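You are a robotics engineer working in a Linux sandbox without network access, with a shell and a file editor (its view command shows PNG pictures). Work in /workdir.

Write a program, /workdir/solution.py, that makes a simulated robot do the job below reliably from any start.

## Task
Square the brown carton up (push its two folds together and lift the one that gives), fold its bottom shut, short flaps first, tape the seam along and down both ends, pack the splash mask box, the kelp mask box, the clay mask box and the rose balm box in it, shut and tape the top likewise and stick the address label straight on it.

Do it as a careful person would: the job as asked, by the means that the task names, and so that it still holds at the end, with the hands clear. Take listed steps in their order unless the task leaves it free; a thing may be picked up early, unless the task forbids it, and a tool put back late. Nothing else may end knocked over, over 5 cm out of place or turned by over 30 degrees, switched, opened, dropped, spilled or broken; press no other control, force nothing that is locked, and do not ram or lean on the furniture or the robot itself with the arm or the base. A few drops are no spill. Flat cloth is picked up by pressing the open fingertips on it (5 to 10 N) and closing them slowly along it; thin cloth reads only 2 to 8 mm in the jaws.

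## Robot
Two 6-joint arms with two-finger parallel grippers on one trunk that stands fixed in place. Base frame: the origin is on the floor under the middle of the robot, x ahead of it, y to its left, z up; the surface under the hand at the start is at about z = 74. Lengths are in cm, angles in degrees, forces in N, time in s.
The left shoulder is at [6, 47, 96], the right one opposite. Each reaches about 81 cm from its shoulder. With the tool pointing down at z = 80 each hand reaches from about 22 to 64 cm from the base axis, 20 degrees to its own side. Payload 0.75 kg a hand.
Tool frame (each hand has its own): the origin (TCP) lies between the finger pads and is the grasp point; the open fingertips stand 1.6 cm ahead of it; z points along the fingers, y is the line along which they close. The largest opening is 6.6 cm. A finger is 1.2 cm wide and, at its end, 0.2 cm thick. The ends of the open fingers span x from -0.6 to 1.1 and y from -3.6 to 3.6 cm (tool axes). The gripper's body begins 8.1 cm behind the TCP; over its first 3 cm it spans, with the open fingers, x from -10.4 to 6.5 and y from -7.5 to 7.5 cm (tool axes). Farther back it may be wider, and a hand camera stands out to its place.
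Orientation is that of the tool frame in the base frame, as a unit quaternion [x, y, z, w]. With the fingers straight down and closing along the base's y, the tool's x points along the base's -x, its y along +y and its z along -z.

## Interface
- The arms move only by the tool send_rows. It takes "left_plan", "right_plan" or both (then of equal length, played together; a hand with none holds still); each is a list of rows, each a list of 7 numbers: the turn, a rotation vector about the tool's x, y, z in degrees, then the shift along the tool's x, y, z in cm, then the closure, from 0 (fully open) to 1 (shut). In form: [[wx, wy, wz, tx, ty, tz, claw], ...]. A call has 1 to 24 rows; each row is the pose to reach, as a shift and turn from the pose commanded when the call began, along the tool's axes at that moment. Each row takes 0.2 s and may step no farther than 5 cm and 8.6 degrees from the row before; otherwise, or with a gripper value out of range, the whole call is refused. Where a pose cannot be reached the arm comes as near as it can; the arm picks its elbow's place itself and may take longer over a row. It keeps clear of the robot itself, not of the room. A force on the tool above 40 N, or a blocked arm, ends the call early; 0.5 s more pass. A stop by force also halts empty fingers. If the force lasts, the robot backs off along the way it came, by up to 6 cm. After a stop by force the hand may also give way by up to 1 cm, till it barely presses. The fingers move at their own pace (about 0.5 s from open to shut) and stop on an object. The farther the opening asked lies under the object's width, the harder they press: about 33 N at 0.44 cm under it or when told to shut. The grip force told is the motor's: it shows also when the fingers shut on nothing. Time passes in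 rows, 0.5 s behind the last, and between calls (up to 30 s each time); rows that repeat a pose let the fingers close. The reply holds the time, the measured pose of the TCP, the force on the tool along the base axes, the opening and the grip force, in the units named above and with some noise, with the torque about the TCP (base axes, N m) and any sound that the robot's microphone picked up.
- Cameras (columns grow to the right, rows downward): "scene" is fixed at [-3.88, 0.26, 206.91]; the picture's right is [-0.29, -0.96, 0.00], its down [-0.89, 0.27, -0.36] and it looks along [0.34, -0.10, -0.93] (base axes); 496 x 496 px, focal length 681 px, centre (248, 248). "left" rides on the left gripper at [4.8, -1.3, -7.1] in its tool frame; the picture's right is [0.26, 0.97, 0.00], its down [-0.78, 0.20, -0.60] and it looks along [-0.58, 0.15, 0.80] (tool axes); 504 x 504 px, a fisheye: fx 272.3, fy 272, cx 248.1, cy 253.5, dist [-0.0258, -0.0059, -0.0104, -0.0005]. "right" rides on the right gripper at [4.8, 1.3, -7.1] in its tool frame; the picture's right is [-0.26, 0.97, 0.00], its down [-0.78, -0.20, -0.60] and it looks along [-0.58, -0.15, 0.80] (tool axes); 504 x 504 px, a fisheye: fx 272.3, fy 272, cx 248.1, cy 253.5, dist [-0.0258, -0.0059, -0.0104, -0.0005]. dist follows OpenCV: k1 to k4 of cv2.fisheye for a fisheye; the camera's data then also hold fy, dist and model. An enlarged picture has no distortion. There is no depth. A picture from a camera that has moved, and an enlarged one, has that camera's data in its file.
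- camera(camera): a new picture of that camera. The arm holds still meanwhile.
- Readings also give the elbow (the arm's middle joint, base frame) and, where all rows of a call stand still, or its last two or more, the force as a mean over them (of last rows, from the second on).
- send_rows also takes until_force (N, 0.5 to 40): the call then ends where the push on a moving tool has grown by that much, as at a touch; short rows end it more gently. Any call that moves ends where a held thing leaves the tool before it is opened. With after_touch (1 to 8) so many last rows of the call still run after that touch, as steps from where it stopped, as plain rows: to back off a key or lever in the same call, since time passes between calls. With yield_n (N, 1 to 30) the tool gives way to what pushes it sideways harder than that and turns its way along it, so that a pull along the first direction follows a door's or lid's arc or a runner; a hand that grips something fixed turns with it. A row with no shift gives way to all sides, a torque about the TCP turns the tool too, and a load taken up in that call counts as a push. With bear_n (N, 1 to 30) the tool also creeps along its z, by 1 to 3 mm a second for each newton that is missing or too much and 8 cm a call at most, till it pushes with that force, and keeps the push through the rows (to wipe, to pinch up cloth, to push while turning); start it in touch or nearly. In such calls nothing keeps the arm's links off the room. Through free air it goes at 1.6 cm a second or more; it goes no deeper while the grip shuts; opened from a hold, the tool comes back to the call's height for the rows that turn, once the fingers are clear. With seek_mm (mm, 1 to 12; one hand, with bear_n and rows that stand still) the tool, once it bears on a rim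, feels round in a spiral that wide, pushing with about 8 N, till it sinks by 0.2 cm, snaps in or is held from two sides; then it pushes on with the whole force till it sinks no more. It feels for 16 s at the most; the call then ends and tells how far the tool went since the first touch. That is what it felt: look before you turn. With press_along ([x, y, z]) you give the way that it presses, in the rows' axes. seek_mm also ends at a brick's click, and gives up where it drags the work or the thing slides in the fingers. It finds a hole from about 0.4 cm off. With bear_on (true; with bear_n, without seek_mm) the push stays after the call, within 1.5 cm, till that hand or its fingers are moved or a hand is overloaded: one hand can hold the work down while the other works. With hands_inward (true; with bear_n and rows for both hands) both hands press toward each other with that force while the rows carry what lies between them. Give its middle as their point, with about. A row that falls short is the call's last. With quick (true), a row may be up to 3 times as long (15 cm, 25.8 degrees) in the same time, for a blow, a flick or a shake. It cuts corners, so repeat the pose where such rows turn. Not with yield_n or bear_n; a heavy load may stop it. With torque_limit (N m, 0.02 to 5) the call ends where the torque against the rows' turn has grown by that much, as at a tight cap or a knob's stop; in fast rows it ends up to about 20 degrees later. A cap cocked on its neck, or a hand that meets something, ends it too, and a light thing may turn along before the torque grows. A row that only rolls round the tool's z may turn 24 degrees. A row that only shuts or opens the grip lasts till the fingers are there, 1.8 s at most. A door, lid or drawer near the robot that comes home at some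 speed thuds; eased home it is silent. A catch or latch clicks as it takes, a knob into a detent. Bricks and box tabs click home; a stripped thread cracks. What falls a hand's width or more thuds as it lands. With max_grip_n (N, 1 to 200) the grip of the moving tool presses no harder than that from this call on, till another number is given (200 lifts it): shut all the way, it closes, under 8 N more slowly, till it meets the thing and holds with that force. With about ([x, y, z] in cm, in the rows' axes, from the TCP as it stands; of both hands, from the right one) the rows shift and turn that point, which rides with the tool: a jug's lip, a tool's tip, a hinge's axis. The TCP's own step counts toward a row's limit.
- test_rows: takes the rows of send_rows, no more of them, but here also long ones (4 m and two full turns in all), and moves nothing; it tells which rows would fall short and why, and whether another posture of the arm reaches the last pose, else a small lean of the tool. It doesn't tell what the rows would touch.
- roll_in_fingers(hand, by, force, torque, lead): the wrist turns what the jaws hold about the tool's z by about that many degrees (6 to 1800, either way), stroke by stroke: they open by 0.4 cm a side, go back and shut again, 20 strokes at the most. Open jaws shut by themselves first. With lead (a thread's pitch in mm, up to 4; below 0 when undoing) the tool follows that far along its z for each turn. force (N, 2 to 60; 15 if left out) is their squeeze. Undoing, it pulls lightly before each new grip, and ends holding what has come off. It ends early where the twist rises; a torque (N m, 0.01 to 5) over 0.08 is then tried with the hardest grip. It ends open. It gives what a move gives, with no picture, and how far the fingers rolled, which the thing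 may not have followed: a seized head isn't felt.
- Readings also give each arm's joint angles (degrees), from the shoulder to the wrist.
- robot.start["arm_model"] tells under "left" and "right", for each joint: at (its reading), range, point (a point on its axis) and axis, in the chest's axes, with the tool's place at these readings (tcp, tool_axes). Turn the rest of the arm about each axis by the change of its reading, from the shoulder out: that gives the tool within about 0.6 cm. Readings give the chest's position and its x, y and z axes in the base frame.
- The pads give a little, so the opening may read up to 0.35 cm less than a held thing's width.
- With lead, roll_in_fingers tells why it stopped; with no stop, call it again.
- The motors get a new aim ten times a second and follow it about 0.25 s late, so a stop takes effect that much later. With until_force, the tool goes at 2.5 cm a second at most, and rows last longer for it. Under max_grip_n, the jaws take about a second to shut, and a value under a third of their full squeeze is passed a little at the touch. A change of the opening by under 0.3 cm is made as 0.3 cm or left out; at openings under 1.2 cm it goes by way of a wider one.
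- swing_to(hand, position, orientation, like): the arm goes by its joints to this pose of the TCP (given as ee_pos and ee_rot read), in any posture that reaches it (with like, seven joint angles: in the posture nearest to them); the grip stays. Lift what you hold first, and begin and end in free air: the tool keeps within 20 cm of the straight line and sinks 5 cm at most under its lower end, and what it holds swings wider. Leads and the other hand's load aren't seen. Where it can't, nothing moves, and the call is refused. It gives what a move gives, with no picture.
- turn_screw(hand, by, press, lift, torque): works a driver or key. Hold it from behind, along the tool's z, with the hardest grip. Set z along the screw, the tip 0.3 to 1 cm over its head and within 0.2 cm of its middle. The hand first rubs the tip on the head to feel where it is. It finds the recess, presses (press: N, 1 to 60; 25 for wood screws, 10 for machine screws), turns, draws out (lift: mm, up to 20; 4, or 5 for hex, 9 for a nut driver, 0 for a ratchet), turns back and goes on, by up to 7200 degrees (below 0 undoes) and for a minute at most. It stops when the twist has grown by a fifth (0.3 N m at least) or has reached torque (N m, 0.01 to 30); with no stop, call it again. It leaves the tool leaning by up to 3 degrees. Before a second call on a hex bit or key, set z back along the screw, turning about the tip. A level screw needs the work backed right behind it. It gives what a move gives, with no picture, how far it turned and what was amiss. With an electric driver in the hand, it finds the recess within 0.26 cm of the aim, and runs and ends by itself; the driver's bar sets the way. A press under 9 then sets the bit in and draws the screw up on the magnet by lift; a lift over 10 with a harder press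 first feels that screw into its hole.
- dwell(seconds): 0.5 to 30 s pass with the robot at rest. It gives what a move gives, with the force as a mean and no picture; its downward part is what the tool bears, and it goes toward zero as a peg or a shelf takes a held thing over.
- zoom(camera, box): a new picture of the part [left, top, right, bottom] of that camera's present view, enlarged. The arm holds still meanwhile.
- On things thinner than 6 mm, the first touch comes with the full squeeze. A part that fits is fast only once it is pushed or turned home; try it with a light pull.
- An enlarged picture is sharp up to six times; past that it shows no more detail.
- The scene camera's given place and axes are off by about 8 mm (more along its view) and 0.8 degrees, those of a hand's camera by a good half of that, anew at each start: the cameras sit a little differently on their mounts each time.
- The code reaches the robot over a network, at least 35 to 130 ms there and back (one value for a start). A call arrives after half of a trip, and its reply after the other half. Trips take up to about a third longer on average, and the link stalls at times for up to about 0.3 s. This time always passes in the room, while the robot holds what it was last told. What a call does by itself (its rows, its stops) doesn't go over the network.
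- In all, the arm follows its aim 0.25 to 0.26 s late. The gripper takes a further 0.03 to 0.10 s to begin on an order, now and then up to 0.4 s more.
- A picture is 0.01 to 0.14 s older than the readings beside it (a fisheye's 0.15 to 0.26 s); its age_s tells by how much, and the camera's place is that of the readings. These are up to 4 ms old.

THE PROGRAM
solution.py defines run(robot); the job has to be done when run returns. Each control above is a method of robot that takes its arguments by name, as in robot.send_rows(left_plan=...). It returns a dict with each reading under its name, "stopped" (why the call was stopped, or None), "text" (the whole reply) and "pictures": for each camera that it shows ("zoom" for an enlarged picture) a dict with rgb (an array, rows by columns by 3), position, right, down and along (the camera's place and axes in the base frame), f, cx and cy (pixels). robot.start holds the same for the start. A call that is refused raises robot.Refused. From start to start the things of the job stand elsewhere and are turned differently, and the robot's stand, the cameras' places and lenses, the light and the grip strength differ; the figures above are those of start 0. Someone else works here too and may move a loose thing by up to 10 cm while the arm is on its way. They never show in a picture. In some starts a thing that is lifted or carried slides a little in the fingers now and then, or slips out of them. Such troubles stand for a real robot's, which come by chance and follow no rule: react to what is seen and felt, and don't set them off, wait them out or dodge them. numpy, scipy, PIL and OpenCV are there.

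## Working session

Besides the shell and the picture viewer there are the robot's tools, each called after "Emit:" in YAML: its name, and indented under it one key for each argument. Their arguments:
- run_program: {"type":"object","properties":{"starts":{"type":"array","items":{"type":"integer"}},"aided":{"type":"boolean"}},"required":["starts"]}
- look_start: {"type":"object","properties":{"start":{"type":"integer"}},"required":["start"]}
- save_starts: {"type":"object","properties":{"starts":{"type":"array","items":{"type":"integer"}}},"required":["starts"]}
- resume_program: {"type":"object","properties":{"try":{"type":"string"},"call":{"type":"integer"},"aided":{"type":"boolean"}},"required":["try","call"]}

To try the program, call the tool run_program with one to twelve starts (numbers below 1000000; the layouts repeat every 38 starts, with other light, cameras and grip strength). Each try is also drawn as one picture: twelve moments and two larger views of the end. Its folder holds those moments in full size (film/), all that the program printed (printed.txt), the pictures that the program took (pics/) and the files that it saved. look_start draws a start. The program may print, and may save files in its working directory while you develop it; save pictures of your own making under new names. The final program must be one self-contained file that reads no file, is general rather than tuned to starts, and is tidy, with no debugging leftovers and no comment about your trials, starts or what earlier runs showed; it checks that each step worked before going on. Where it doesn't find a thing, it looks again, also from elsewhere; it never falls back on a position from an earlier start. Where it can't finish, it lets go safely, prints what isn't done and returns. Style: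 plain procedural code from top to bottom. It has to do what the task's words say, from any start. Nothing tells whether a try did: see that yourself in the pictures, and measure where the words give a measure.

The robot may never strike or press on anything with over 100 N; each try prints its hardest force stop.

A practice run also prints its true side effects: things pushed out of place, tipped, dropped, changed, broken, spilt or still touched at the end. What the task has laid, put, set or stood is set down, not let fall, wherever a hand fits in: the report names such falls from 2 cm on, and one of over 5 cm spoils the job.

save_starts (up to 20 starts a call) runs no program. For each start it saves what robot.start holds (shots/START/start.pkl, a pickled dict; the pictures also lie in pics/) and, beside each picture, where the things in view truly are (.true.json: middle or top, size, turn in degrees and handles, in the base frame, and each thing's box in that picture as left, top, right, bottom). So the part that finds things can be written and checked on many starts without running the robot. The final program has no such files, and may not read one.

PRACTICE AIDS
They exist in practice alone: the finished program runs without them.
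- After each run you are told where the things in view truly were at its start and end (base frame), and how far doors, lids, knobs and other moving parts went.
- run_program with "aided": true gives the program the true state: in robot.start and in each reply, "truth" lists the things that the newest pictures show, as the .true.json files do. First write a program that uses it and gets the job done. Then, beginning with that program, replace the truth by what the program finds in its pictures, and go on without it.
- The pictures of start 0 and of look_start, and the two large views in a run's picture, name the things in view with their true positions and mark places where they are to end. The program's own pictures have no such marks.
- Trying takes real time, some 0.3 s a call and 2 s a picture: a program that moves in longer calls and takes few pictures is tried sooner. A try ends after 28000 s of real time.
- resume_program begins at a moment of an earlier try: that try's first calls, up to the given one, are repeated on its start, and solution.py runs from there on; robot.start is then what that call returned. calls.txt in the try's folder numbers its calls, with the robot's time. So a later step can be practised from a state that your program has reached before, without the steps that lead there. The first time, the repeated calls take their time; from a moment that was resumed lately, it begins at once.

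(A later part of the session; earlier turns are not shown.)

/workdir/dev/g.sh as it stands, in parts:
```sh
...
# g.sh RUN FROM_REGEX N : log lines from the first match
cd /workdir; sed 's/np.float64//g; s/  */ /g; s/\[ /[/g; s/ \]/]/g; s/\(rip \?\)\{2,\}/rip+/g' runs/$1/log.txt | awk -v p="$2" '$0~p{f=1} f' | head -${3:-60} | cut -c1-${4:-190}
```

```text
truly, at the end (base frame, cm): brown carton middle [37.8, -55.8, 96.6], turned 0.0 degrees; splash mask box middle [34.0, -54.1, 76.3], turned -91.0 degrees; brown carton inside top [34.3, -49.1, 101.8], turned 0.0 degrees; clay mask box middle [55.4, 21.0, 76.3], turned 178.0 degrees; rose balm box middle [56.6, -50.8, 75.6], turned -149.0 degrees; address label middle [57.5, 9.6, 81.5], turned -101.0 degrees; brown carton front bottom flap middle [33.0, -58.8, 103.8], turned to -22.9 degrees (shut 90.0, open 0.0); brown carton right bottom flap middle [40.9, -49.8, 110.9], turned to 0.0 degrees (shut 90.0, open 0.0); brown carton right wall middle [45.8, -48.2, 103.6], turned to 94.8 degrees (shut 90.0, open 0.0); brown carton left bottom flap middle [22.2, -49.9, 98.5], turned to -1.1 degrees (shut 90.0, open 0.0); brown carton back bottom flap middle [30.1, -40.8, 105.8], turned to -23.0 degrees (shut 90.0, open 0.0); brown carton back wall middle [35.2, -40.7, 98.1], turned to 85.2 degrees (shut 90.0, open 0.0); brown carton left wall middle [27.2, -48.3, 91.2], turned to 94.8 degrees (shut 90.0, open 0.0); brown carton front top flap middle [42.9, -54.1, 88.9], turned to 0.5 degrees (shut 90.0, open 0.0); brown carton right top flap middle [50.7, -46.6, 96.2], turned to 0.1 degrees (shut 90.0, open 0.0); brown carton back top flap middle [40.3, -39.1, 90.4], turned to 1.4 degrees (shut 90.0, open 0.0)
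truly, parts that move: brown carton front bottom flap turns from 90 (shut) to 0 (open) degrees: 0 at the start, -38.8 to 0.3 on the way, -22.9 at the end; brown carton left bottom flap turns from 90 (shut) to 0 (open) degrees: 0 at the start, -1.4 to 0 on the way, -1.1 at the end; brown carton back bottom flap turns from 90 (shut) to 0 (open) degrees: 0 at the start, -46.6 to 0.2 on the way, -23 at the end; brown carton left wall turns from 90 (shut) to 0 (open) degrees: 2 at the start, 2 to 135 on the way, 94.8 at the end; brown carton back wall turns from 90 (shut) to 0 (open) degrees: 178 at the start, 45 to 178 on the way, 85.2 at the end; brown carton left top flap turns from 90 (shut) to 0 (open) degrees: 0 at the start, 0 to 1.2 on the way, 1.2 at the end; brown carton front top flap turns from 90 (shut) to 0 (open) degrees: 0 at the start, 0 to 1.5 on the way, 0.5 at the end; brown carton back top flap turns from 90 (shut) to 0 (open) degrees: 0 at the start, 0 to 1.4 on the way, 1.4 at the end
SAVED s0 199.3
SAVED s1 206.2
SAVED s2 634.6
Trouble: the carton does not look as it should.
Trouble: the carton does not look as it should.
Trouble: the carton does not look as it should.
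Trouble: the carton does not look as it should.
Not done: fold its bottom shut, tape the bottom, turn the carton over, pack the boxes, fold the top shut, tape the top, stick the label on.

start 156: the program ran to its end; ended at 2254 s after 1558 calls; force stops 0; side effects: none; picture: runs/134_start156/film.png
truly, at the start (base frame, cm): brown carton middle [46.2, -23.3, 74.2], turned -90.0 degrees; splash mask box middle [35.3, -5.7, 76.3], turned -160.0 degrees; brown carton inside top [41.2, -23.3, 81.8], turned -90.0 degrees; kelp mask box middle [62.7, -6.1, 75.8], turned -36.0 degrees; clay mask box middle [49.1, 17.6, 76.3], turned 155.0 degrees; rose balm box middle [38.1, 5.3, 75.6], turned -17.0 degrees; address label middle [57.7, 7.8, 81.5], turned -90.0 degrees; brown carton left bottom flap middle [37.2, -19.7, 74.8], turned to 0.0 degrees (shut 90.0, open 0.0); brown carton front bottom flap middle [36.8, -23.3, 74.2], turned to 0.0 degrees (shut 90.0, open 0.0); brown carton left wall middle [46.2, -19.7, 74.8], turned to 2.0 degrees (shut 90.0, open 0.0); brown carton back bottom flap middle [36.8, -38.2, 75.1], turned to 0.0 degrees (shut 90.0, open 0.0); label feeder middle [60.3, 7.7, 77.7], turned -90.0 degrees; small pink bowl middle [38.2, 31.7, 75.8], turned -90.0 degrees; brown carton back wall middle [46.2, -38.2, 75.1], turned to 178.0 degrees (shut 90.0, open 0.0); brown carton left top flap middle [55.2, -19.7, 74.8], turned to 0.0 degrees (shut 90.0, open 0.0); brown carton front top flap middle [55.6, -23.3, 74.2], turned to 0.0 degrees (shut 90.0, open 0.0)
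truly, at the end (base frame, cm): brown carton middle [36.0, -23.0, 79.7], turned 152.0 degrees; brown carton inside top [39.7, -16.2, 74.8], turned 152.0 degrees; address label middle [41.1, -13.1, 85.6], turned -118.0 degrees; kelp oil vial middle [34.7, 39.2, 76.8], turned -90.0 degrees; red tape gun middle [48.5, -64.5, 76.9], turned 10.0 degrees; bamboo tray middle [47.7, 55.2, 75.5], turned -90.0 degrees; pink massage stone middle [48.2, 36.8, 78.5], turned -90.0 degrees; small pink bowl middle [38.2, 31.7, 75.8], turned -90.0 degrees; drying stand middle [53.7, 36.7, 75.5], turned -90.0 degrees; brown carton front top flap middle [37.8, -19.6, 85.3], turned to 90.2 degrees (shut 90.0, open 0.0)
truly, parts that move: brown carton left bottom flap turns from 90 (shut) to 0 (open) degrees: 0 at the start, 0 to 148.1 on the way, 89.7 at the end; brown carton front bottom flap turns from 90 (shut) to 0 (open) degrees: 0 at the start, -36.4 to 90.6 on the way, 90 at the end; brown carton left wall turns from 90 (shut) to 0 (open) degrees: 2 at the start, 2 to 135 on the way, 89.9 at the end; brown carton back bottom flap turns from 90 (shut) to 0 (open) degrees: 0 at the start, -46.1 to 90.6 on the way, 90 at the end; brown carton back wall turns from 90 (shut) to 0 (open) degrees: 178 at the start, 45 to 178 on the way, 90.1 at the end; brown carton left top flap turns from 90 (shut) to 0 (open) degrees: 0 at the start, 0 to 135.3 on the way, 90 at the end; brown carton front top flap turns from 90 (shut) to 0 (open) degrees: 0 at the start, -71 to 90.4 on the way, 90.2 at the end; brown carton back top flap turns from 90 (shut) to 0 (open) degrees: 0 at the start, -73.4 to 90.4 on the way, 90.3 at the end
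SAVED s0 196.8
SAVED s1 205.1
SAVED s2 540.4
SAVED s3 767.5
Trouble: the tape broke on its way.
SAVED s4 1122.4
SAVED s5 1237.6
Trouble: the kelp mask box slipped out of the fingers.
Trouble: the clay mask box slipped out of the fingers.
SAVED s6 1675.1
SAVED s7 1900.5
SAVED s8 2113.5
SAVED s9 2247.0
The carton is packed, taped and labelled.

start 162: the program ran to its end; ended at 2002 s after 1416 calls; force stops 0; side effects: none; picture: runs/134_start162/film.png
truly, at the start (base frame, cm): brown carton middle [51.9, -24.6, 74.2], turned -72.0 degrees; splash mask box middle [40.2, -7.2, 76.3], turned 6.0 degrees; brown carton inside top [47.2, -26.1, 81.8], turned -72.0 degrees; kelp mask box middle [60.5, -3.5, 75.8], turned -63.0 degrees; clay mask box middle [45.7, 3.0, 76.3], turned 173.0 degrees; rose balm box middle [43.7, 11.9, 75.6], turned -98.0 degrees; address label middle [56.0, 11.1, 81.5], turned -80.0 degrees; brown carton back bottom flap middle [47.6, -41.7, 75.1], turned to 0.0 degrees (shut 90.0, open 0.0); brown carton front bottom flap middle [43.0, -27.5, 74.2], turned to 0.0 degrees (shut 90.0, open 0.0); brown carton left bottom flap middle [42.3, -24.0, 74.8], turned to 0.0 degrees (shut 90.0, open 0.0); brown carton back wall middle [56.5, -38.8, 75.1], turned to 178.0 degrees (shut 90.0, open 0.0); brown carton left wall middle [50.8, -21.2, 74.8], turned to 2.0 degrees (shut 90.0, open 0.0); bamboo tray middle [47.7, 55.2, 75.5], turned -90.0 degrees; brown carton back top flap middle [65.5, -35.9, 75.1], turned to 0.0 degrees (shut 90.0, open 0.0); brown carton front top flap middle [60.8, -21.6, 74.2], turned to 0.0 degrees (shut 90.0, open 0.0); brown carton left top flap middle [59.4, -18.4, 74.8], turned to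 0.0 degrees (shut 90.0, open 0.0)
truly, at the end (base frame, cm): brown carton middle [35.9, -23.3, 79.7], turned 151.0 degrees; brown carton inside top [39.7, -16.6, 74.8], turned 151.0 degrees; address label middle [41.4, -13.8, 85.5], turned -119.0 degrees; white clay brush middle [54.5, 36.7, 81.0], turned -90.0 degrees; red tape gun middle [59.0, -64.6, 76.9], turned 12.0 degrees; jade face roller middle [60.1, 36.8, 80.8], turned -90.0 degrees; brown carton front top flap middle [37.8, -20.0, 85.3], turned to 89.9 degrees (shut 90.0, open 0.0); drying stand middle [53.7, 36.7, 75.5], turned -90.0 degrees
truly, parts that move: brown carton back bottom flap turns from 90 (shut) to 0 (open) degrees: 0 at the start, -47 to 90.4 on the way, 90 at the end; brown carton front bottom flap turns from 90 (shut) to 0 (open) degrees: 0 at the start, -35 to 90.4 on the way, 90 at the end; brown carton left bottom flap turns from 90 (shut) to 0 (open) degrees: 0 at the start, -1.6 to 149.9 on the way, 89.7 at the end; brown carton back wall turns from 90 (shut) to 0 (open) degrees: 178 at the start, 45 to 178 on the way, 90.1 at the end; brown carton left wall turns from 90 (shut) to 0 (open) degrees: 2 at the start, 2 to 135 on the way, 89.9 at the end; brown carton back top flap turns from 90 (shut) to 0 (open) degrees: 0 at the start, -74.7 to 90.5 on the way, 90.3 at the end; brown carton front top flap turns from 90 (shut) to 0 (open) degrees: 0 at the start, -71.4 to 90.5 on the way, 89.9 at the end; brown carton left top flap turns from 90 (shut) to 0 (open) degrees: 0 at the start, 0 to 135.3 on the way, 90 at the end
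SAVED s0 191.5
SAVED s1 199.3
SAVED s2 696.7
SAVED s3 926.7
SAVED s4 1097.4
SAVED s5 1213.2
SAVED s6 1528.8
SAVED s7 1676.7
SAVED s8 1877.9
SAVED s9 1995.0
The carton is packed, taped and labelled.

start 165: the program ran to its end; ended at 1620 s after 1129 calls; force stops 0; side effects: none; picture: runs/134_start165/film.png
truly, at the start (base frame, cm): brown carton middle [40.9, -7.4, 74.2], turned -69.0 degrees; splash mask box middle [46.3, 12.3, 76.3], turned 5.0 degrees; brown carton inside top [36.3, -9.2, 81.8], turned -69.0 degrees; kelp mask box middle [62.3, 18.1, 75.8], turned -155.0 degrees; clay mask box middle [45.4, 27.3, 76.3], turned 112.0 degrees; rose balm box middle [35.5, 22.3, 75.6], turned -65.0 degrees; address label middle [57.1, 31.0, 81.5], turned -79.0 degrees; brown carton left bottom flap middle [31.2, -7.4, 74.8], turned to 0.0 degrees (shut 90.0, open 0.0); brown carton left wall middle [39.6, -4.2, 74.8], turned to 2.0 degrees (shut 90.0, open 0.0); brown carton front bottom flap middle [32.1, -10.9, 74.2], turned to 0.0 degrees (shut 90.0, open 0.0); brown carton left top flap middle [48.0, -0.9, 74.8], turned to 0.0 degrees (shut 90.0, open 0.0); brown carton front top flap middle [49.6, -4.0, 74.2], turned to 0.0 degrees (shut 90.0, open 0.0); brown carton back bottom flap middle [37.6, -24.8, 75.1], turned to 0.0 degrees (shut 90.0, open 0.0); brown carton back wall middle [46.3, -21.4, 75.1], turned to 178.0 degrees (shut 90.0, open 0.0); kelp oil vial middle [34.7, 59.2, 76.8], turned -90.0 degrees; brown carton back top flap middle [55.1, -18.0, 75.1], turned to 0.0 degrees (shut 90.0, open 0.0)
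truly, at the end (base frame, cm): brown carton middle [34.4, -15.4, 79.7], turned 147.0 degrees; brown carton inside top [38.6, -9.0, 74.8], turned 147.0 degrees; address label middle [40.2, -5.9, 85.5], turned -123.0 degrees; jade face roller middle [60.1, 56.8, 80.8], turned -90.0 degrees; drying stand middle [53.7, 56.7, 75.5], turned -90.0 degrees; red tape gun middle [54.3, -45.6, 76.9], turned 8.0 degrees
truly, parts that move: brown carton left bottom flap turns from 90 (shut) to 0 (open) degrees: 0 at the start, -0.9 to 150.5 on the way, 89.7 at the end; brown carton left wall turns from 90 (shut) to 0 (open) degrees: 2 at the start, 2 to 135 on the way, 89.9 at the end; brown carton front bottom flap turns from 90 (shut) to 0 (open) degrees: 0 at the start, -35 to 90.6 on the way, 90.1 at the end; brown carton left top flap turns from 90 (shut) to 0 (open) degrees: 0 at the start, 0 to 135.3 on the way, 89.9 at the end; brown carton front top flap turns from 90 (shut) to 0 (open) degrees: 0 at the start, -69.9 to 90.3 on the way, 89.8 at the end; brown carton back bottom flap turns from 90 (shut) to 0 (open) degrees: 0 at the start, -47.5 to 90.6 on the way, 90 at the end; brown carton back wall turns from 90 (shut) to 0 (open) degrees: 178 at the start, 45 to 178 on the way, 90.1 at the end; brown carton back top flap turns from 90 (shut) to 0 (open) degrees: 0 at the start, -74 to 90.3 on the way, 90.2 at the end
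SAVED s0 192.1
SAVED s1 198.9
SAVED s2 403.4
SAVED s3 626.2
SAVED s4 795.5
SAVED s5 898.3
SAVED s6 1165.4
SAVED s7 1313.5
SAVED s8 1532.2
SAVED s9 1612.2
The carton is packed, taped and labelled.

start 180: the program ran to its end; ended at 1827 s after 1244 calls; force stops 0; side effects: none; picture: runs/134_start180/film.png
truly, at the start (base frame, cm): splash mask box middle [38.8, 26.4, 76.3], turned 170.0 degrees; brown carton inside top [39.0, -15.0, 81.8], turned -103.0 degrees; kelp mask box middle [56.6, 6.5, 75.8], turned -168.0 degrees; clay mask box middle [41.1, 13.8, 76.3], turned 165.0 degrees; rose balm box middle [41.3, 2.9, 75.6], turned -127.0 degrees; address label middle [53.1, 20.0, 81.5], turned -91.0 degrees; brown carton front bottom flap middle [34.7, -14.0, 74.2], turned to 0.0 degrees (shut 90.0, open 0.0); brown carton left bottom flap middle [35.8, -10.7, 74.8], turned to 0.0 degrees (shut 90.0, open 0.0); brown carton back bottom flap middle [31.3, -28.7, 75.1], turned to 0.0 degrees (shut 90.0, open 0.0); brown carton left wall middle [44.6, -12.7, 74.8], turned to 2.0 degrees (shut 90.0, open 0.0); brown carton back wall middle [40.5, -30.7, 75.1], turned to 178.0 degrees (shut 90.0, open 0.0); brown carton left top flap middle [53.4, -14.7, 74.8], turned to 0.0 degrees (shut 90.0, open 0.0); brown carton front top flap middle [53.0, -18.2, 74.2], turned to 0.0 degrees (shut 90.0, open 0.0); brown carton back top flap middle [49.6, -32.8, 75.1], turned to 0.0 degrees (shut 90.0, open 0.0); label feeder middle [55.7, 19.9, 77.7], turned -91.0 degrees
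truly, at the end (base frame, cm): brown carton middle [34.8, -15.5, 79.7], turned 147.0 degrees; brown carton inside top [39.0, -9.1, 74.8], turned 147.0 degrees; address label middle [40.8, -6.1, 85.5], turned -124.0 degrees; drying stand middle [53.7, 46.7, 75.5], turned -90.0 degrees; red tape gun middle [55.8, -50.7, 76.9], turned 12.0 degrees
truly, parts that move: brown carton front bottom flap turns from 90 (shut) to 0 (open) degrees: 0 at the start, -35.4 to 90.4 on the way, 90 at the end; brown carton left bottom flap turns from 90 (shut) to 0 (open) degrees: 0 at the start, 0 to 146.2 on the way, 89.7 at the end; brown carton back bottom flap turns from 90 (shut) to 0 (open) degrees: 0 at the start, -48.7 to 90.4 on the way, 90 at the end; brown carton left wall turns from 90 (shut) to 0 (open) degrees: 2 at the start, 2 to 135 on the way, 89.9 at the end; brown carton back wall turns from 90 (shut) to 0 (open) degrees: 178 at the start, 45 to 178 on the way, 90.1 at the end; brown carton left top flap turns from 90 (shut) to 0 (open) degrees: 0 at the start, 0 to 135.3 on the way, 90 at the end; brown carton front top flap turns from 90 (shut) to 0 (open) degrees: 0 at the start, -70 to 90.3 on the way, 90 at the end; brown carton back top flap turns from 90 (shut) to 0 (open) degrees: 0 at the start, -71.9 to 90.3 on the way, 90.3 at the end
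SAVED s0 195.6
SAVED s1 203.0
SAVED s2 455.1
SAVED s3 682.6
SAVED s4 859.1
SAVED s5 964.4
SAVED s6 1300.5
SAVED s7 1526.1
SAVED s8 1735.5
SAVED s9 1819.8
The carton is packed, taped and labelled.

start 188: the program ran to its end; ended at 1836 s after 1272 calls; force stops 3, the hardest at 49 N; side effects: none; picture: runs/134_start188/film.png
truly, at the start (base frame, cm): splash mask box middle [38.5, -7.4, 76.3], turned 166.0 degrees; brown carton inside top [41.2, -23.3, 81.8], turned -90.0 degrees; kelp mask box middle [45.1, 17.4, 75.8], turned -108.0 degrees; clay mask box middle [45.5, 2.0, 76.3], turned 40.0 degrees; rose balm box middle [33.8, 15.5, 75.6], turned -60.0 degrees; address label middle [57.7, 7.8, 81.5], turned -90.0 degrees; brown carton left bottom flap middle [37.2, -19.7, 74.8], turned to 0.0 degrees (shut 90.0, open 0.0); brown carton front bottom flap middle [36.8, -23.3, 74.2], turned to 0.0 degrees (shut 90.0, open 0.0); brown carton left wall middle [46.2, -19.7, 74.8], turned to 2.0 degrees (shut 90.0, open 0.0); brown carton back bottom flap middle [36.8, -38.2, 75.1], turned to 0.0 degrees (shut 90.0, open 0.0); brown carton back wall middle [46.2, -38.2, 75.1], turned to 178.0 degrees (shut 90.0, open 0.0); brown carton left top flap middle [55.2, -19.7, 74.8], turned to 0.0 degrees (shut 90.0, open 0.0); brown carton front top flap middle [55.6, -23.3, 74.2], turned to 0.0 degrees (shut 90.0, open 0.0); label feeder middle [60.3, 7.7, 77.7], turned -90.0 degrees; small pink bowl middle [38.2, 31.7, 75.8], turned -90.0 degrees; brown carton back top flap middle [55.6, -38.2, 75.1], turned to 0.0 degrees (shut 90.0, open 0.0)
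truly, at the end (base frame, cm): brown carton middle [35.8, -23.0, 79.7], turned 151.0 degrees; brown carton inside top [39.6, -16.3, 74.8], turned 151.0 degrees; address label middle [41.3, -13.3, 85.5], turned -120.0 degrees; kelp oil vial middle [34.7, 39.2, 76.8], turned -90.0 degrees; bamboo tray middle [47.7, 55.2, 75.5], turned -90.0 degrees; red tape gun middle [49.5, -64.0, 76.9], turned 9.0 degrees; pink massage stone middle [48.2, 36.8, 78.5], turned -90.0 degrees; white clay brush middle [54.5, 36.7, 81.0], turned -90.0 degrees; small pink bowl middle [38.2, 31.7, 75.8], turned -90.0 degrees; jade face roller middle [60.1, 36.8, 80.8], turned -90.0 degrees; drying stand middle [53.7, 36.7, 75.5], turned -90.0 degrees; brown carton front top flap middle [37.7, -19.6, 85.3], turned to 90.1 degrees (shut 90.0, open 0.0)
truly, parts that move: brown carton left bottom flap turns from 90 (shut) to 0 (open) degrees: 0 at the start, 0 to 149.1 on the way, 89.7 at the end; brown carton front bottom flap turns from 90 (shut) to 0 (open) degrees: 0 at the start, -35.9 to 90.9 on the way, 90 at the end; brown carton left wall turns from 90 (shut) to 0 (open) degrees: 2 at the start, 2 to 135 on the way, 89.9 at the end; brown carton back bottom flap turns from 90 (shut) to 0 (open) degrees: 0 at the start, -47.8 to 90.9 on the way, 90 at the end; brown carton back wall turns from 90 (shut) to 0 (open) degrees: 178 at the start, 45 to 178 on the way, 90.1 at the end; brown carton left top flap turns from 90 (shut) to 0 (open) degrees: 0 at the start, 0 to 135.3 on the way, 90 at the end; brown carton front top flap turns from 90 (shut) to 0 (open) degrees: 0 at the start, -72 to 90.5 on the way, 90.1 at the end; brown carton back top flap turns from 90 (shut) to 0 (open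) degrees: 0 at the start, -75.3 to 90.6 on the way, 90.3 at the end
SAVED s0 193.5
SAVED s1 201.0
SAVED s2 465.0
SAVED s3 685.4
SAVED s4 856.7
SAVED s5 968.5
SAVED s6 1261.4
SAVED s7 1486.5
SAVED s8 1695.8
SAVED s9 1828.7
The carton is packed, taped and labelled.
```

```bash
cd /workdir; f() { sed 's/np.float64//g; s/  */ /g; s/\[ /[/g; s/ \]/]/g; s/rip/r/g'; }; head -24 runs/134_start153/log.txt | f | cut -c1-150; echo; grep -A16 "^== 9" runs/134_start185/log.txt | f | cut -c1-170; echo; grep -A24 "^== 3" runs/134_start189/log.txt | f | cut -c1-200
```

```text
== 0 find the things 0.0 cpu 0
find carton [47.06 -12.92 -111.33] 0.50 next ['0.39'] cpu 22
find feeder None 0.42 next ['0.35'] cpu 27
find feeder [69.68 20.17 -91.12] 0.45 next ['0.33'] cpu 46
find gun [54.62 -51.86 19.42] 0.61 next ['0.26'] cpu 54
find splash mask box [33.76 20.54 94.75] 0.56 next ['0.48'] cpu 60
find kelp mask box [70.27 -19.81 174.1] 0.47 next ['0.45'] cpu 65
find clay mask box [42.95 31.09 -1.76] 0.53 next ['0.16'] cpu 69
find rose balm box [53.25 17.81 0.52] 0.69 next ['0.58'] cpu 72
confirm 241.1 carton True [47.42 -13.05 -111.35] d [0.36 -0.13 -0.02] 0.54
confirm 241.1 feeder True [69.52 20.14 -91.38] d [-0.16 -0.04 -0.26] 0.59
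confirm 241.1 gun True [54.55 -51.85 19.36] d [-0.06 0.01 -0.06] 0.65
confirm 241.1 splash True [33.7 20.59 94.78] d [-0.06 0.05 0.02] 0.59
find kelp mask box None 0.56 next ['0.41'] cpu 81
find kelp mask box [66.24 -30.77 86.52 0.56 5.66 -31.09] 0.44 next ['0.43'] cpu 110
TROUBLE the kelp mask box does not lie flat on the table 290.7
 t290.7 l tip[32.86 56.65 107.68] lag[0.13 0.17 -0.15] r[-0.4 -0.5 0.7] push[0. 0. 0.] F[-0.5 0.2 -0.4] w6.59 q[-20. -21. 105. 0. 85. 1.] 
 t290.7 r tip[32.8 -57.06 107.49] lag[0.19 0.24 0.03] r[-0.2 -0.4 -0.] push[0. 0. 0.] F[1.6 -0.5 1.4] w6.59 q[-21. -20. 106. 0. 84. -1.] 
find carton [47.43 -13.06 -111.4] 0.52 next ['0.39'] cpu 127
find feeder None 0.42 next ['0.35'] cpu 131
find feeder [68.97 20.17 -90.76] 0.57 next ['0.43'] cpu 134
find gun [54.55 -51.88 19.11] 0.72 next ['0.24'] cpu 140
find splash mask box [33.75 20.57 94.92] 0.62 next ['0.43'] cpu 145
find kelp mask box [70.98 -19.88 -4.46] 0.44 next ['0.43'] cpu 150

== 9 stick the label on 1890.5 cpu 134
label gr 1.5 10 15
confirm 1900.0 feeder True [60.52 31.44 -94.64] d [0.03 0.04 -0.21] 0.60
label [2.37 0. 0.03] 0.23
see 1974.5 [37.68 -8.94 -34.29] corner 89.7 [90. 90. 90. 90.] 0.40
 true 1974.5 C[32.7, -15.2, 79.7]y145t90 ftf=90 ktf=90 kw=90 ltf=90 lw=90 rtf=90 rw=90
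label [-2.49 0.41 0.53] 0.59
TROUBLE the label is not straight on the carton 1974.5
 t1974.5 l tip[27.26 10.02 97.93] lag[0.12 0.2 -0.01] r[-0.8 -0.4 -0.6] push[0. 0. 0.] F[0. 0.4 -1.5] w6.55 q[60. 5. 97. 0. 65. -15.] 
 t1974.5 r tip[23.31 -27.68 98.17] lag[0.1 -0.12 -0.25] r[0.9 -1.2 0.4] push[0. 0. 0.] F[1. -0.1 1.1] w6.55 q[48. -27. 129. -0. 64. -15.] 
see 2009.1 [37.65 -8.94 -34.5] corner 90.0 [90. 90. 90. 90.] 0.41
 true 2009.1 C[32.7, -15.2, 79.7]y145t90 ftf=90 ktf=90 kw=90 ltf=90 lw=90 rtf=90 rw=90
see 2022.6 [37.68 -8.93 -34.52] corner 90.0 [90. 90. 90. 90.] 0.40
 true 2022.6 C[32.7, -15.2, 79.7]y145t90 ftf=90 ktf=90 kw=90 ltf=90 lw=90 rtf=90 rw=90
label [-0.62 0.15 0.68] 0.56
TROUBLE the label is not straight on the carton 2022.6
 t2022.6 l tip[26.37 11.23 98.17] lag[-0.2 0.37 -0.25] r[-0.7 -0.5 -0.] push[0. 0. 0.] F[0.4 -0.1 0.4] w6.55 q[60. 3. 100. -0. 65. -15.] 

== 3 fold its bottom shut 634.6 cpu 96
pinched t650.8 l tip[32.25 -11.58 90.06] lag[0.07 0.18 -0.24] r[-0.6 -0.2 -0.2] push[0. 0. 0.] F[-0.5 2.5 1.6] w0.26 q[79. 46. 91. -129. 57. 62.] 
down t660.3 l tip[43.93 -2.75 97.1] lag[-0.25 0.07 -0.8] r[-1.3 -0.2 0.5] push[0. 0. 0.] F[-0.2 1. 5.2] w0.23 q[63. 28. 86. -72. 34. 91.] 
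 660.3 C[39.3, -17.7, 87.2]y-25t90 kw=92 lw=88 rw=88
see 672.4 [42.18 -10.14 -24.16] corner 87.4 [0. 1. -1. 1.] 0.52
 true 672.4 C[39.0, -17.2, 87.1]y-25t90 kw=92 lw=88 rw=88
crease spreading_way ['2.7', '2.1']
bent t694.0 l tip[49.08 -0.1 98.09] lag[-0.73 -0.68 -0.44] r[0.4 -0.6 0.3] push[3.5 7.4 -1.1] F[-1. -6.7 2.7] w0.0 q[53. 39. 50. -18. 62. 33.] 
 t694.0 r tip[36.01 -19.48 97.74] lag[-0.01 -0.02 -0.08] r[0.1 -0.4 0.1] push[-2.4 -5.7 0.3] F[4.8 7.1 0.5] w0.0 q[29. 23. 78. 26. 99. 53.] 
 694.0 C[38.5, -16.9, 87.1]y-38t90 fbf=-39 kbf=-45 kw=84 lw=96 rw=96
TROUBLE the carton does not look as it should 727.1
 t727.1 l tip[29.53 10.3 106.09] lag[0.16 -0.5 -0.48] r[-0.5 -0.2 0.] push[0. 0. 0.] F[0.3 -1.2 0.4] w6.61 q[57. 6. 80. 0. 81. -15.] 
 t727.1 r tip[25.5 -27.2 105.75] lag[0.27 0.19 -0.14] r[-0.2 -0.8 0.4] push[0. 0. 0.] F[1.7 -0.1 -0.3] w6.61 q[46. -24. 112. -1. 79. -14.] 
TROUBLE the carton does not look as it should 793.2
 t793.2 l tip[29.62 9.29 105.75] lag[0.07 0.51 -0.15] r[-0.3 -0.5 -0.7] push[0. 0. 0.] F[-0.2 0.6 -0.8] w6.61 q[58. 8. 79. -0. 81. -15.] 
 t793.2 r tip[25.64 -26.88 106.] lag[0.14 -0.14 -0.39] r[1. -0.2 0.1] push[0. 0. 0.] F[-0.3 1.3 -0.6] w6.61 q[45. -24. 111. 1. 79. -15.] 
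TROUBLE the carton does not look as it should 860.8
 t860.8 l tip[29.74 9.26 105.52] lag[-0.06 0.54 0.08] r[-0.7 0.2 -0.4] push[0. 0. 0.] F[0.3 1.4 -0.6] w6.61 q[58. 8. 79. 1. 80. -15.] 
 t860.8 r tip[25.76 -26.96 105.77] lag[0.01 -0.05 -0.16] r[0.6 -0.8 0.7] push[0. 0. 0.] F[0.5 0.9 -0.5] w6.61 q[45. -24. 112. 0. 79. -15.] 
TROUBLE the carton does not look as it should 929.5
 t929.5 l tip[29.86 9.73 105.99] lag[-0.17 0.08 -0.38] r[-0.7 -0.3 0.2] push[0. 0. 0.] F[-0.2 1.1 0.1] w6.61 q[57. 7. 79. 0. 81. -15.] 
 t929.5 r tip[25.63 -27.07 105.67] lag[0.15 0.06 -0.06] r[0.2 -1. 0.6] push[0. 0. 0.] F[0.3 0.4 0.] w6.61 q[46. -24. 112. -0. 79. -15.] 
```

```bash
cd /workdir; cat src/k_label.py
```

```text
# ---------------------------------------------------------------- the label

PINCH = 4.3  # from the label's middle to the fingertips that hold it


def label_pose(frame, back, height, pitch, skew):
    """The left fingertips, one over the other, behind the label's middle and pitched down."""
    return by_tip(frame[0] + frame[1] @ vec(-PINCH - back, 0, height),
                  frame[1] @ about_y(pitch) @ about_z(skew) @ jaws(X, Z))


def label_on_feeder():
    return attach(on_table('feeder', S.spot['feeder']), (LABEL_ON_FEEDER, about_z(90)))


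def label_on_carton():
    """The label's place: lengthwise in the middle of the top, between the seam and the far long edge."""
    return attach(carton_frame(), (vec(0, 3.3, TOP), np.eye(3)))


def peeling_way(skew, pitch):
    """The left hand's poses to the label's free end, and from there upward till it is off the feeder."""
    return [label_pose(label_on_feeder(), back, height, max(pitch, least), skew) for back, height, least in
            ((5, 9, 20), (4, 0.5, 0), (0, 0.1, 0), (-0.3, 1.5, 22), (-1.3, 4, 28), (-2.8, 7.5, 30), (-2.8, 17, 28))]


def laying_way(skew):
    """The left hand's poses that set the label's far end down first and then the rest, and that leave it."""
    return [label_pose(label_on_carton(), back, height, 32, skew) for back, height in
            ((-3, 13), (-3, 7.5), (-1.5, 5), (-0.5, 2.8), (-0.1, 1.4), (0, 1.1), (3.5, 1.1), (7, 8))]


def label_grip():
    """The room, the skew and the pitch with which the left hand takes the label best."""
    options = []
    for pitch, skew in product((15, 19, 23), (0, -10, 10, -20)):
        way = peeling_way(skew, pitch)
        options.append((min(1.5, leeway('left', way + laying_way(skew)),
                            *(clearance(limb('left', pose), others('feeder')) for pose in way[:4])), skew, pitch))
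    return max(options, key=lambda option: option[0])


def see_label(frame, views):
    """How far the label is turned from that pose, or None if it isn't there."""
    x, support = max((fit(lambda x: [(LABEL, frame[0] + frame[1] @ vec(*x[:2], 0), frame[1] @ about_z(x[2] + 90))],
                          (along, 0, 0), (0.8, 0.8, 4), views) for along in (0, -2, 2)), key=lambda result: result[1])
    log('label', x, '%.2f' % support) #dev
    return x[2] if support > 0.6 else None


def pressing_pose(along, height=0.0):
    place, axes = label_on_carton()
    return leaning('right', place + axes @ vec(along, 0, 0.2 + height), axes @ tool(0.15 * Y - Z, -X))


def press_label(along):
    go({'right': [pressing_pose(along, 5), pressing_pose(along, 1.2)]})
    move({'right': pressing_pose(along)}, step=0.5, hold=2, pushes={'right': -8 * Z})


def rub_label(along):
    move({'right': pressing_pose(along)}, step=0.8, hold=2)
    ease('right')
    shift('right', 5 * Z)


def peel_label(skew, pitch):
    """Peels the label off the feeder and brings it over the carton. False if it stayed on the feeder."""
    seen = S.spot['feeder']
    park('right')
    grip('left', 0.6)
    travel('left', peeling_way(skew, pitch)[0])
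    if not confirm('feeder', glance(label_on_feeder()[0], 16, 'left')) or norm(S.spot['feeder'][:2] - seen[:2]) > 2:
        return False
    way = peeling_way(skew, pitch)
    go({'left': way[1]}, step=2)
    go({'left': way[2]}, step=1)
    grip('left', 1)
    move({'left': way[3:]}, step=0.8, angle=5)
    go({'left': laying_way(skew)[0]}, step=2.5)
    return see_label(label_on_feeder(), glance(label_on_feeder()[0], 16)) is None


def lay_label(skew):
    """Lays the held label on the carton and rubs it down."""
    way = laying_way(skew)
    move({'left': way[1:5]}, step=0.7)
    grip('right', 0.55)
    travel('right', pressing_pose(3, 8))
    press_label(3)
    send({'left': [way[5]] * 2}, {'left': 0.78})
    move({'left': way[6]}, step=0.5)
    move({'left': way[7]}, step=1.5)
    park('left')
    rub_label(-5.4)
    press_label(0)
    rub_label(5.4)


def stick_label():
    """Slides the carton aside if it bars the way to the feeder, labels it and looks at the label."""
    for _ in range(0 if S.peeled else 4):
        if label_grip()[0] < 1:
            slide_carton(S.taping + vec(0, -7, 6))
        room, skew, pitch = label_grip()
        log('label grip', '%.1f' % room, skew, pitch) #dev
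        if room < -0.5:
            raise Failed('the left hand has no room at the feeder')
        S.peeled = peel_label(skew, pitch)
        if S.peeled:
            lay_label(skew)
            break
    turned = see_label(label_on_carton(), see_carton())
    if turned is None or abs(turned) > 10:
        raise Failed('the label is not straight on the carton')
```

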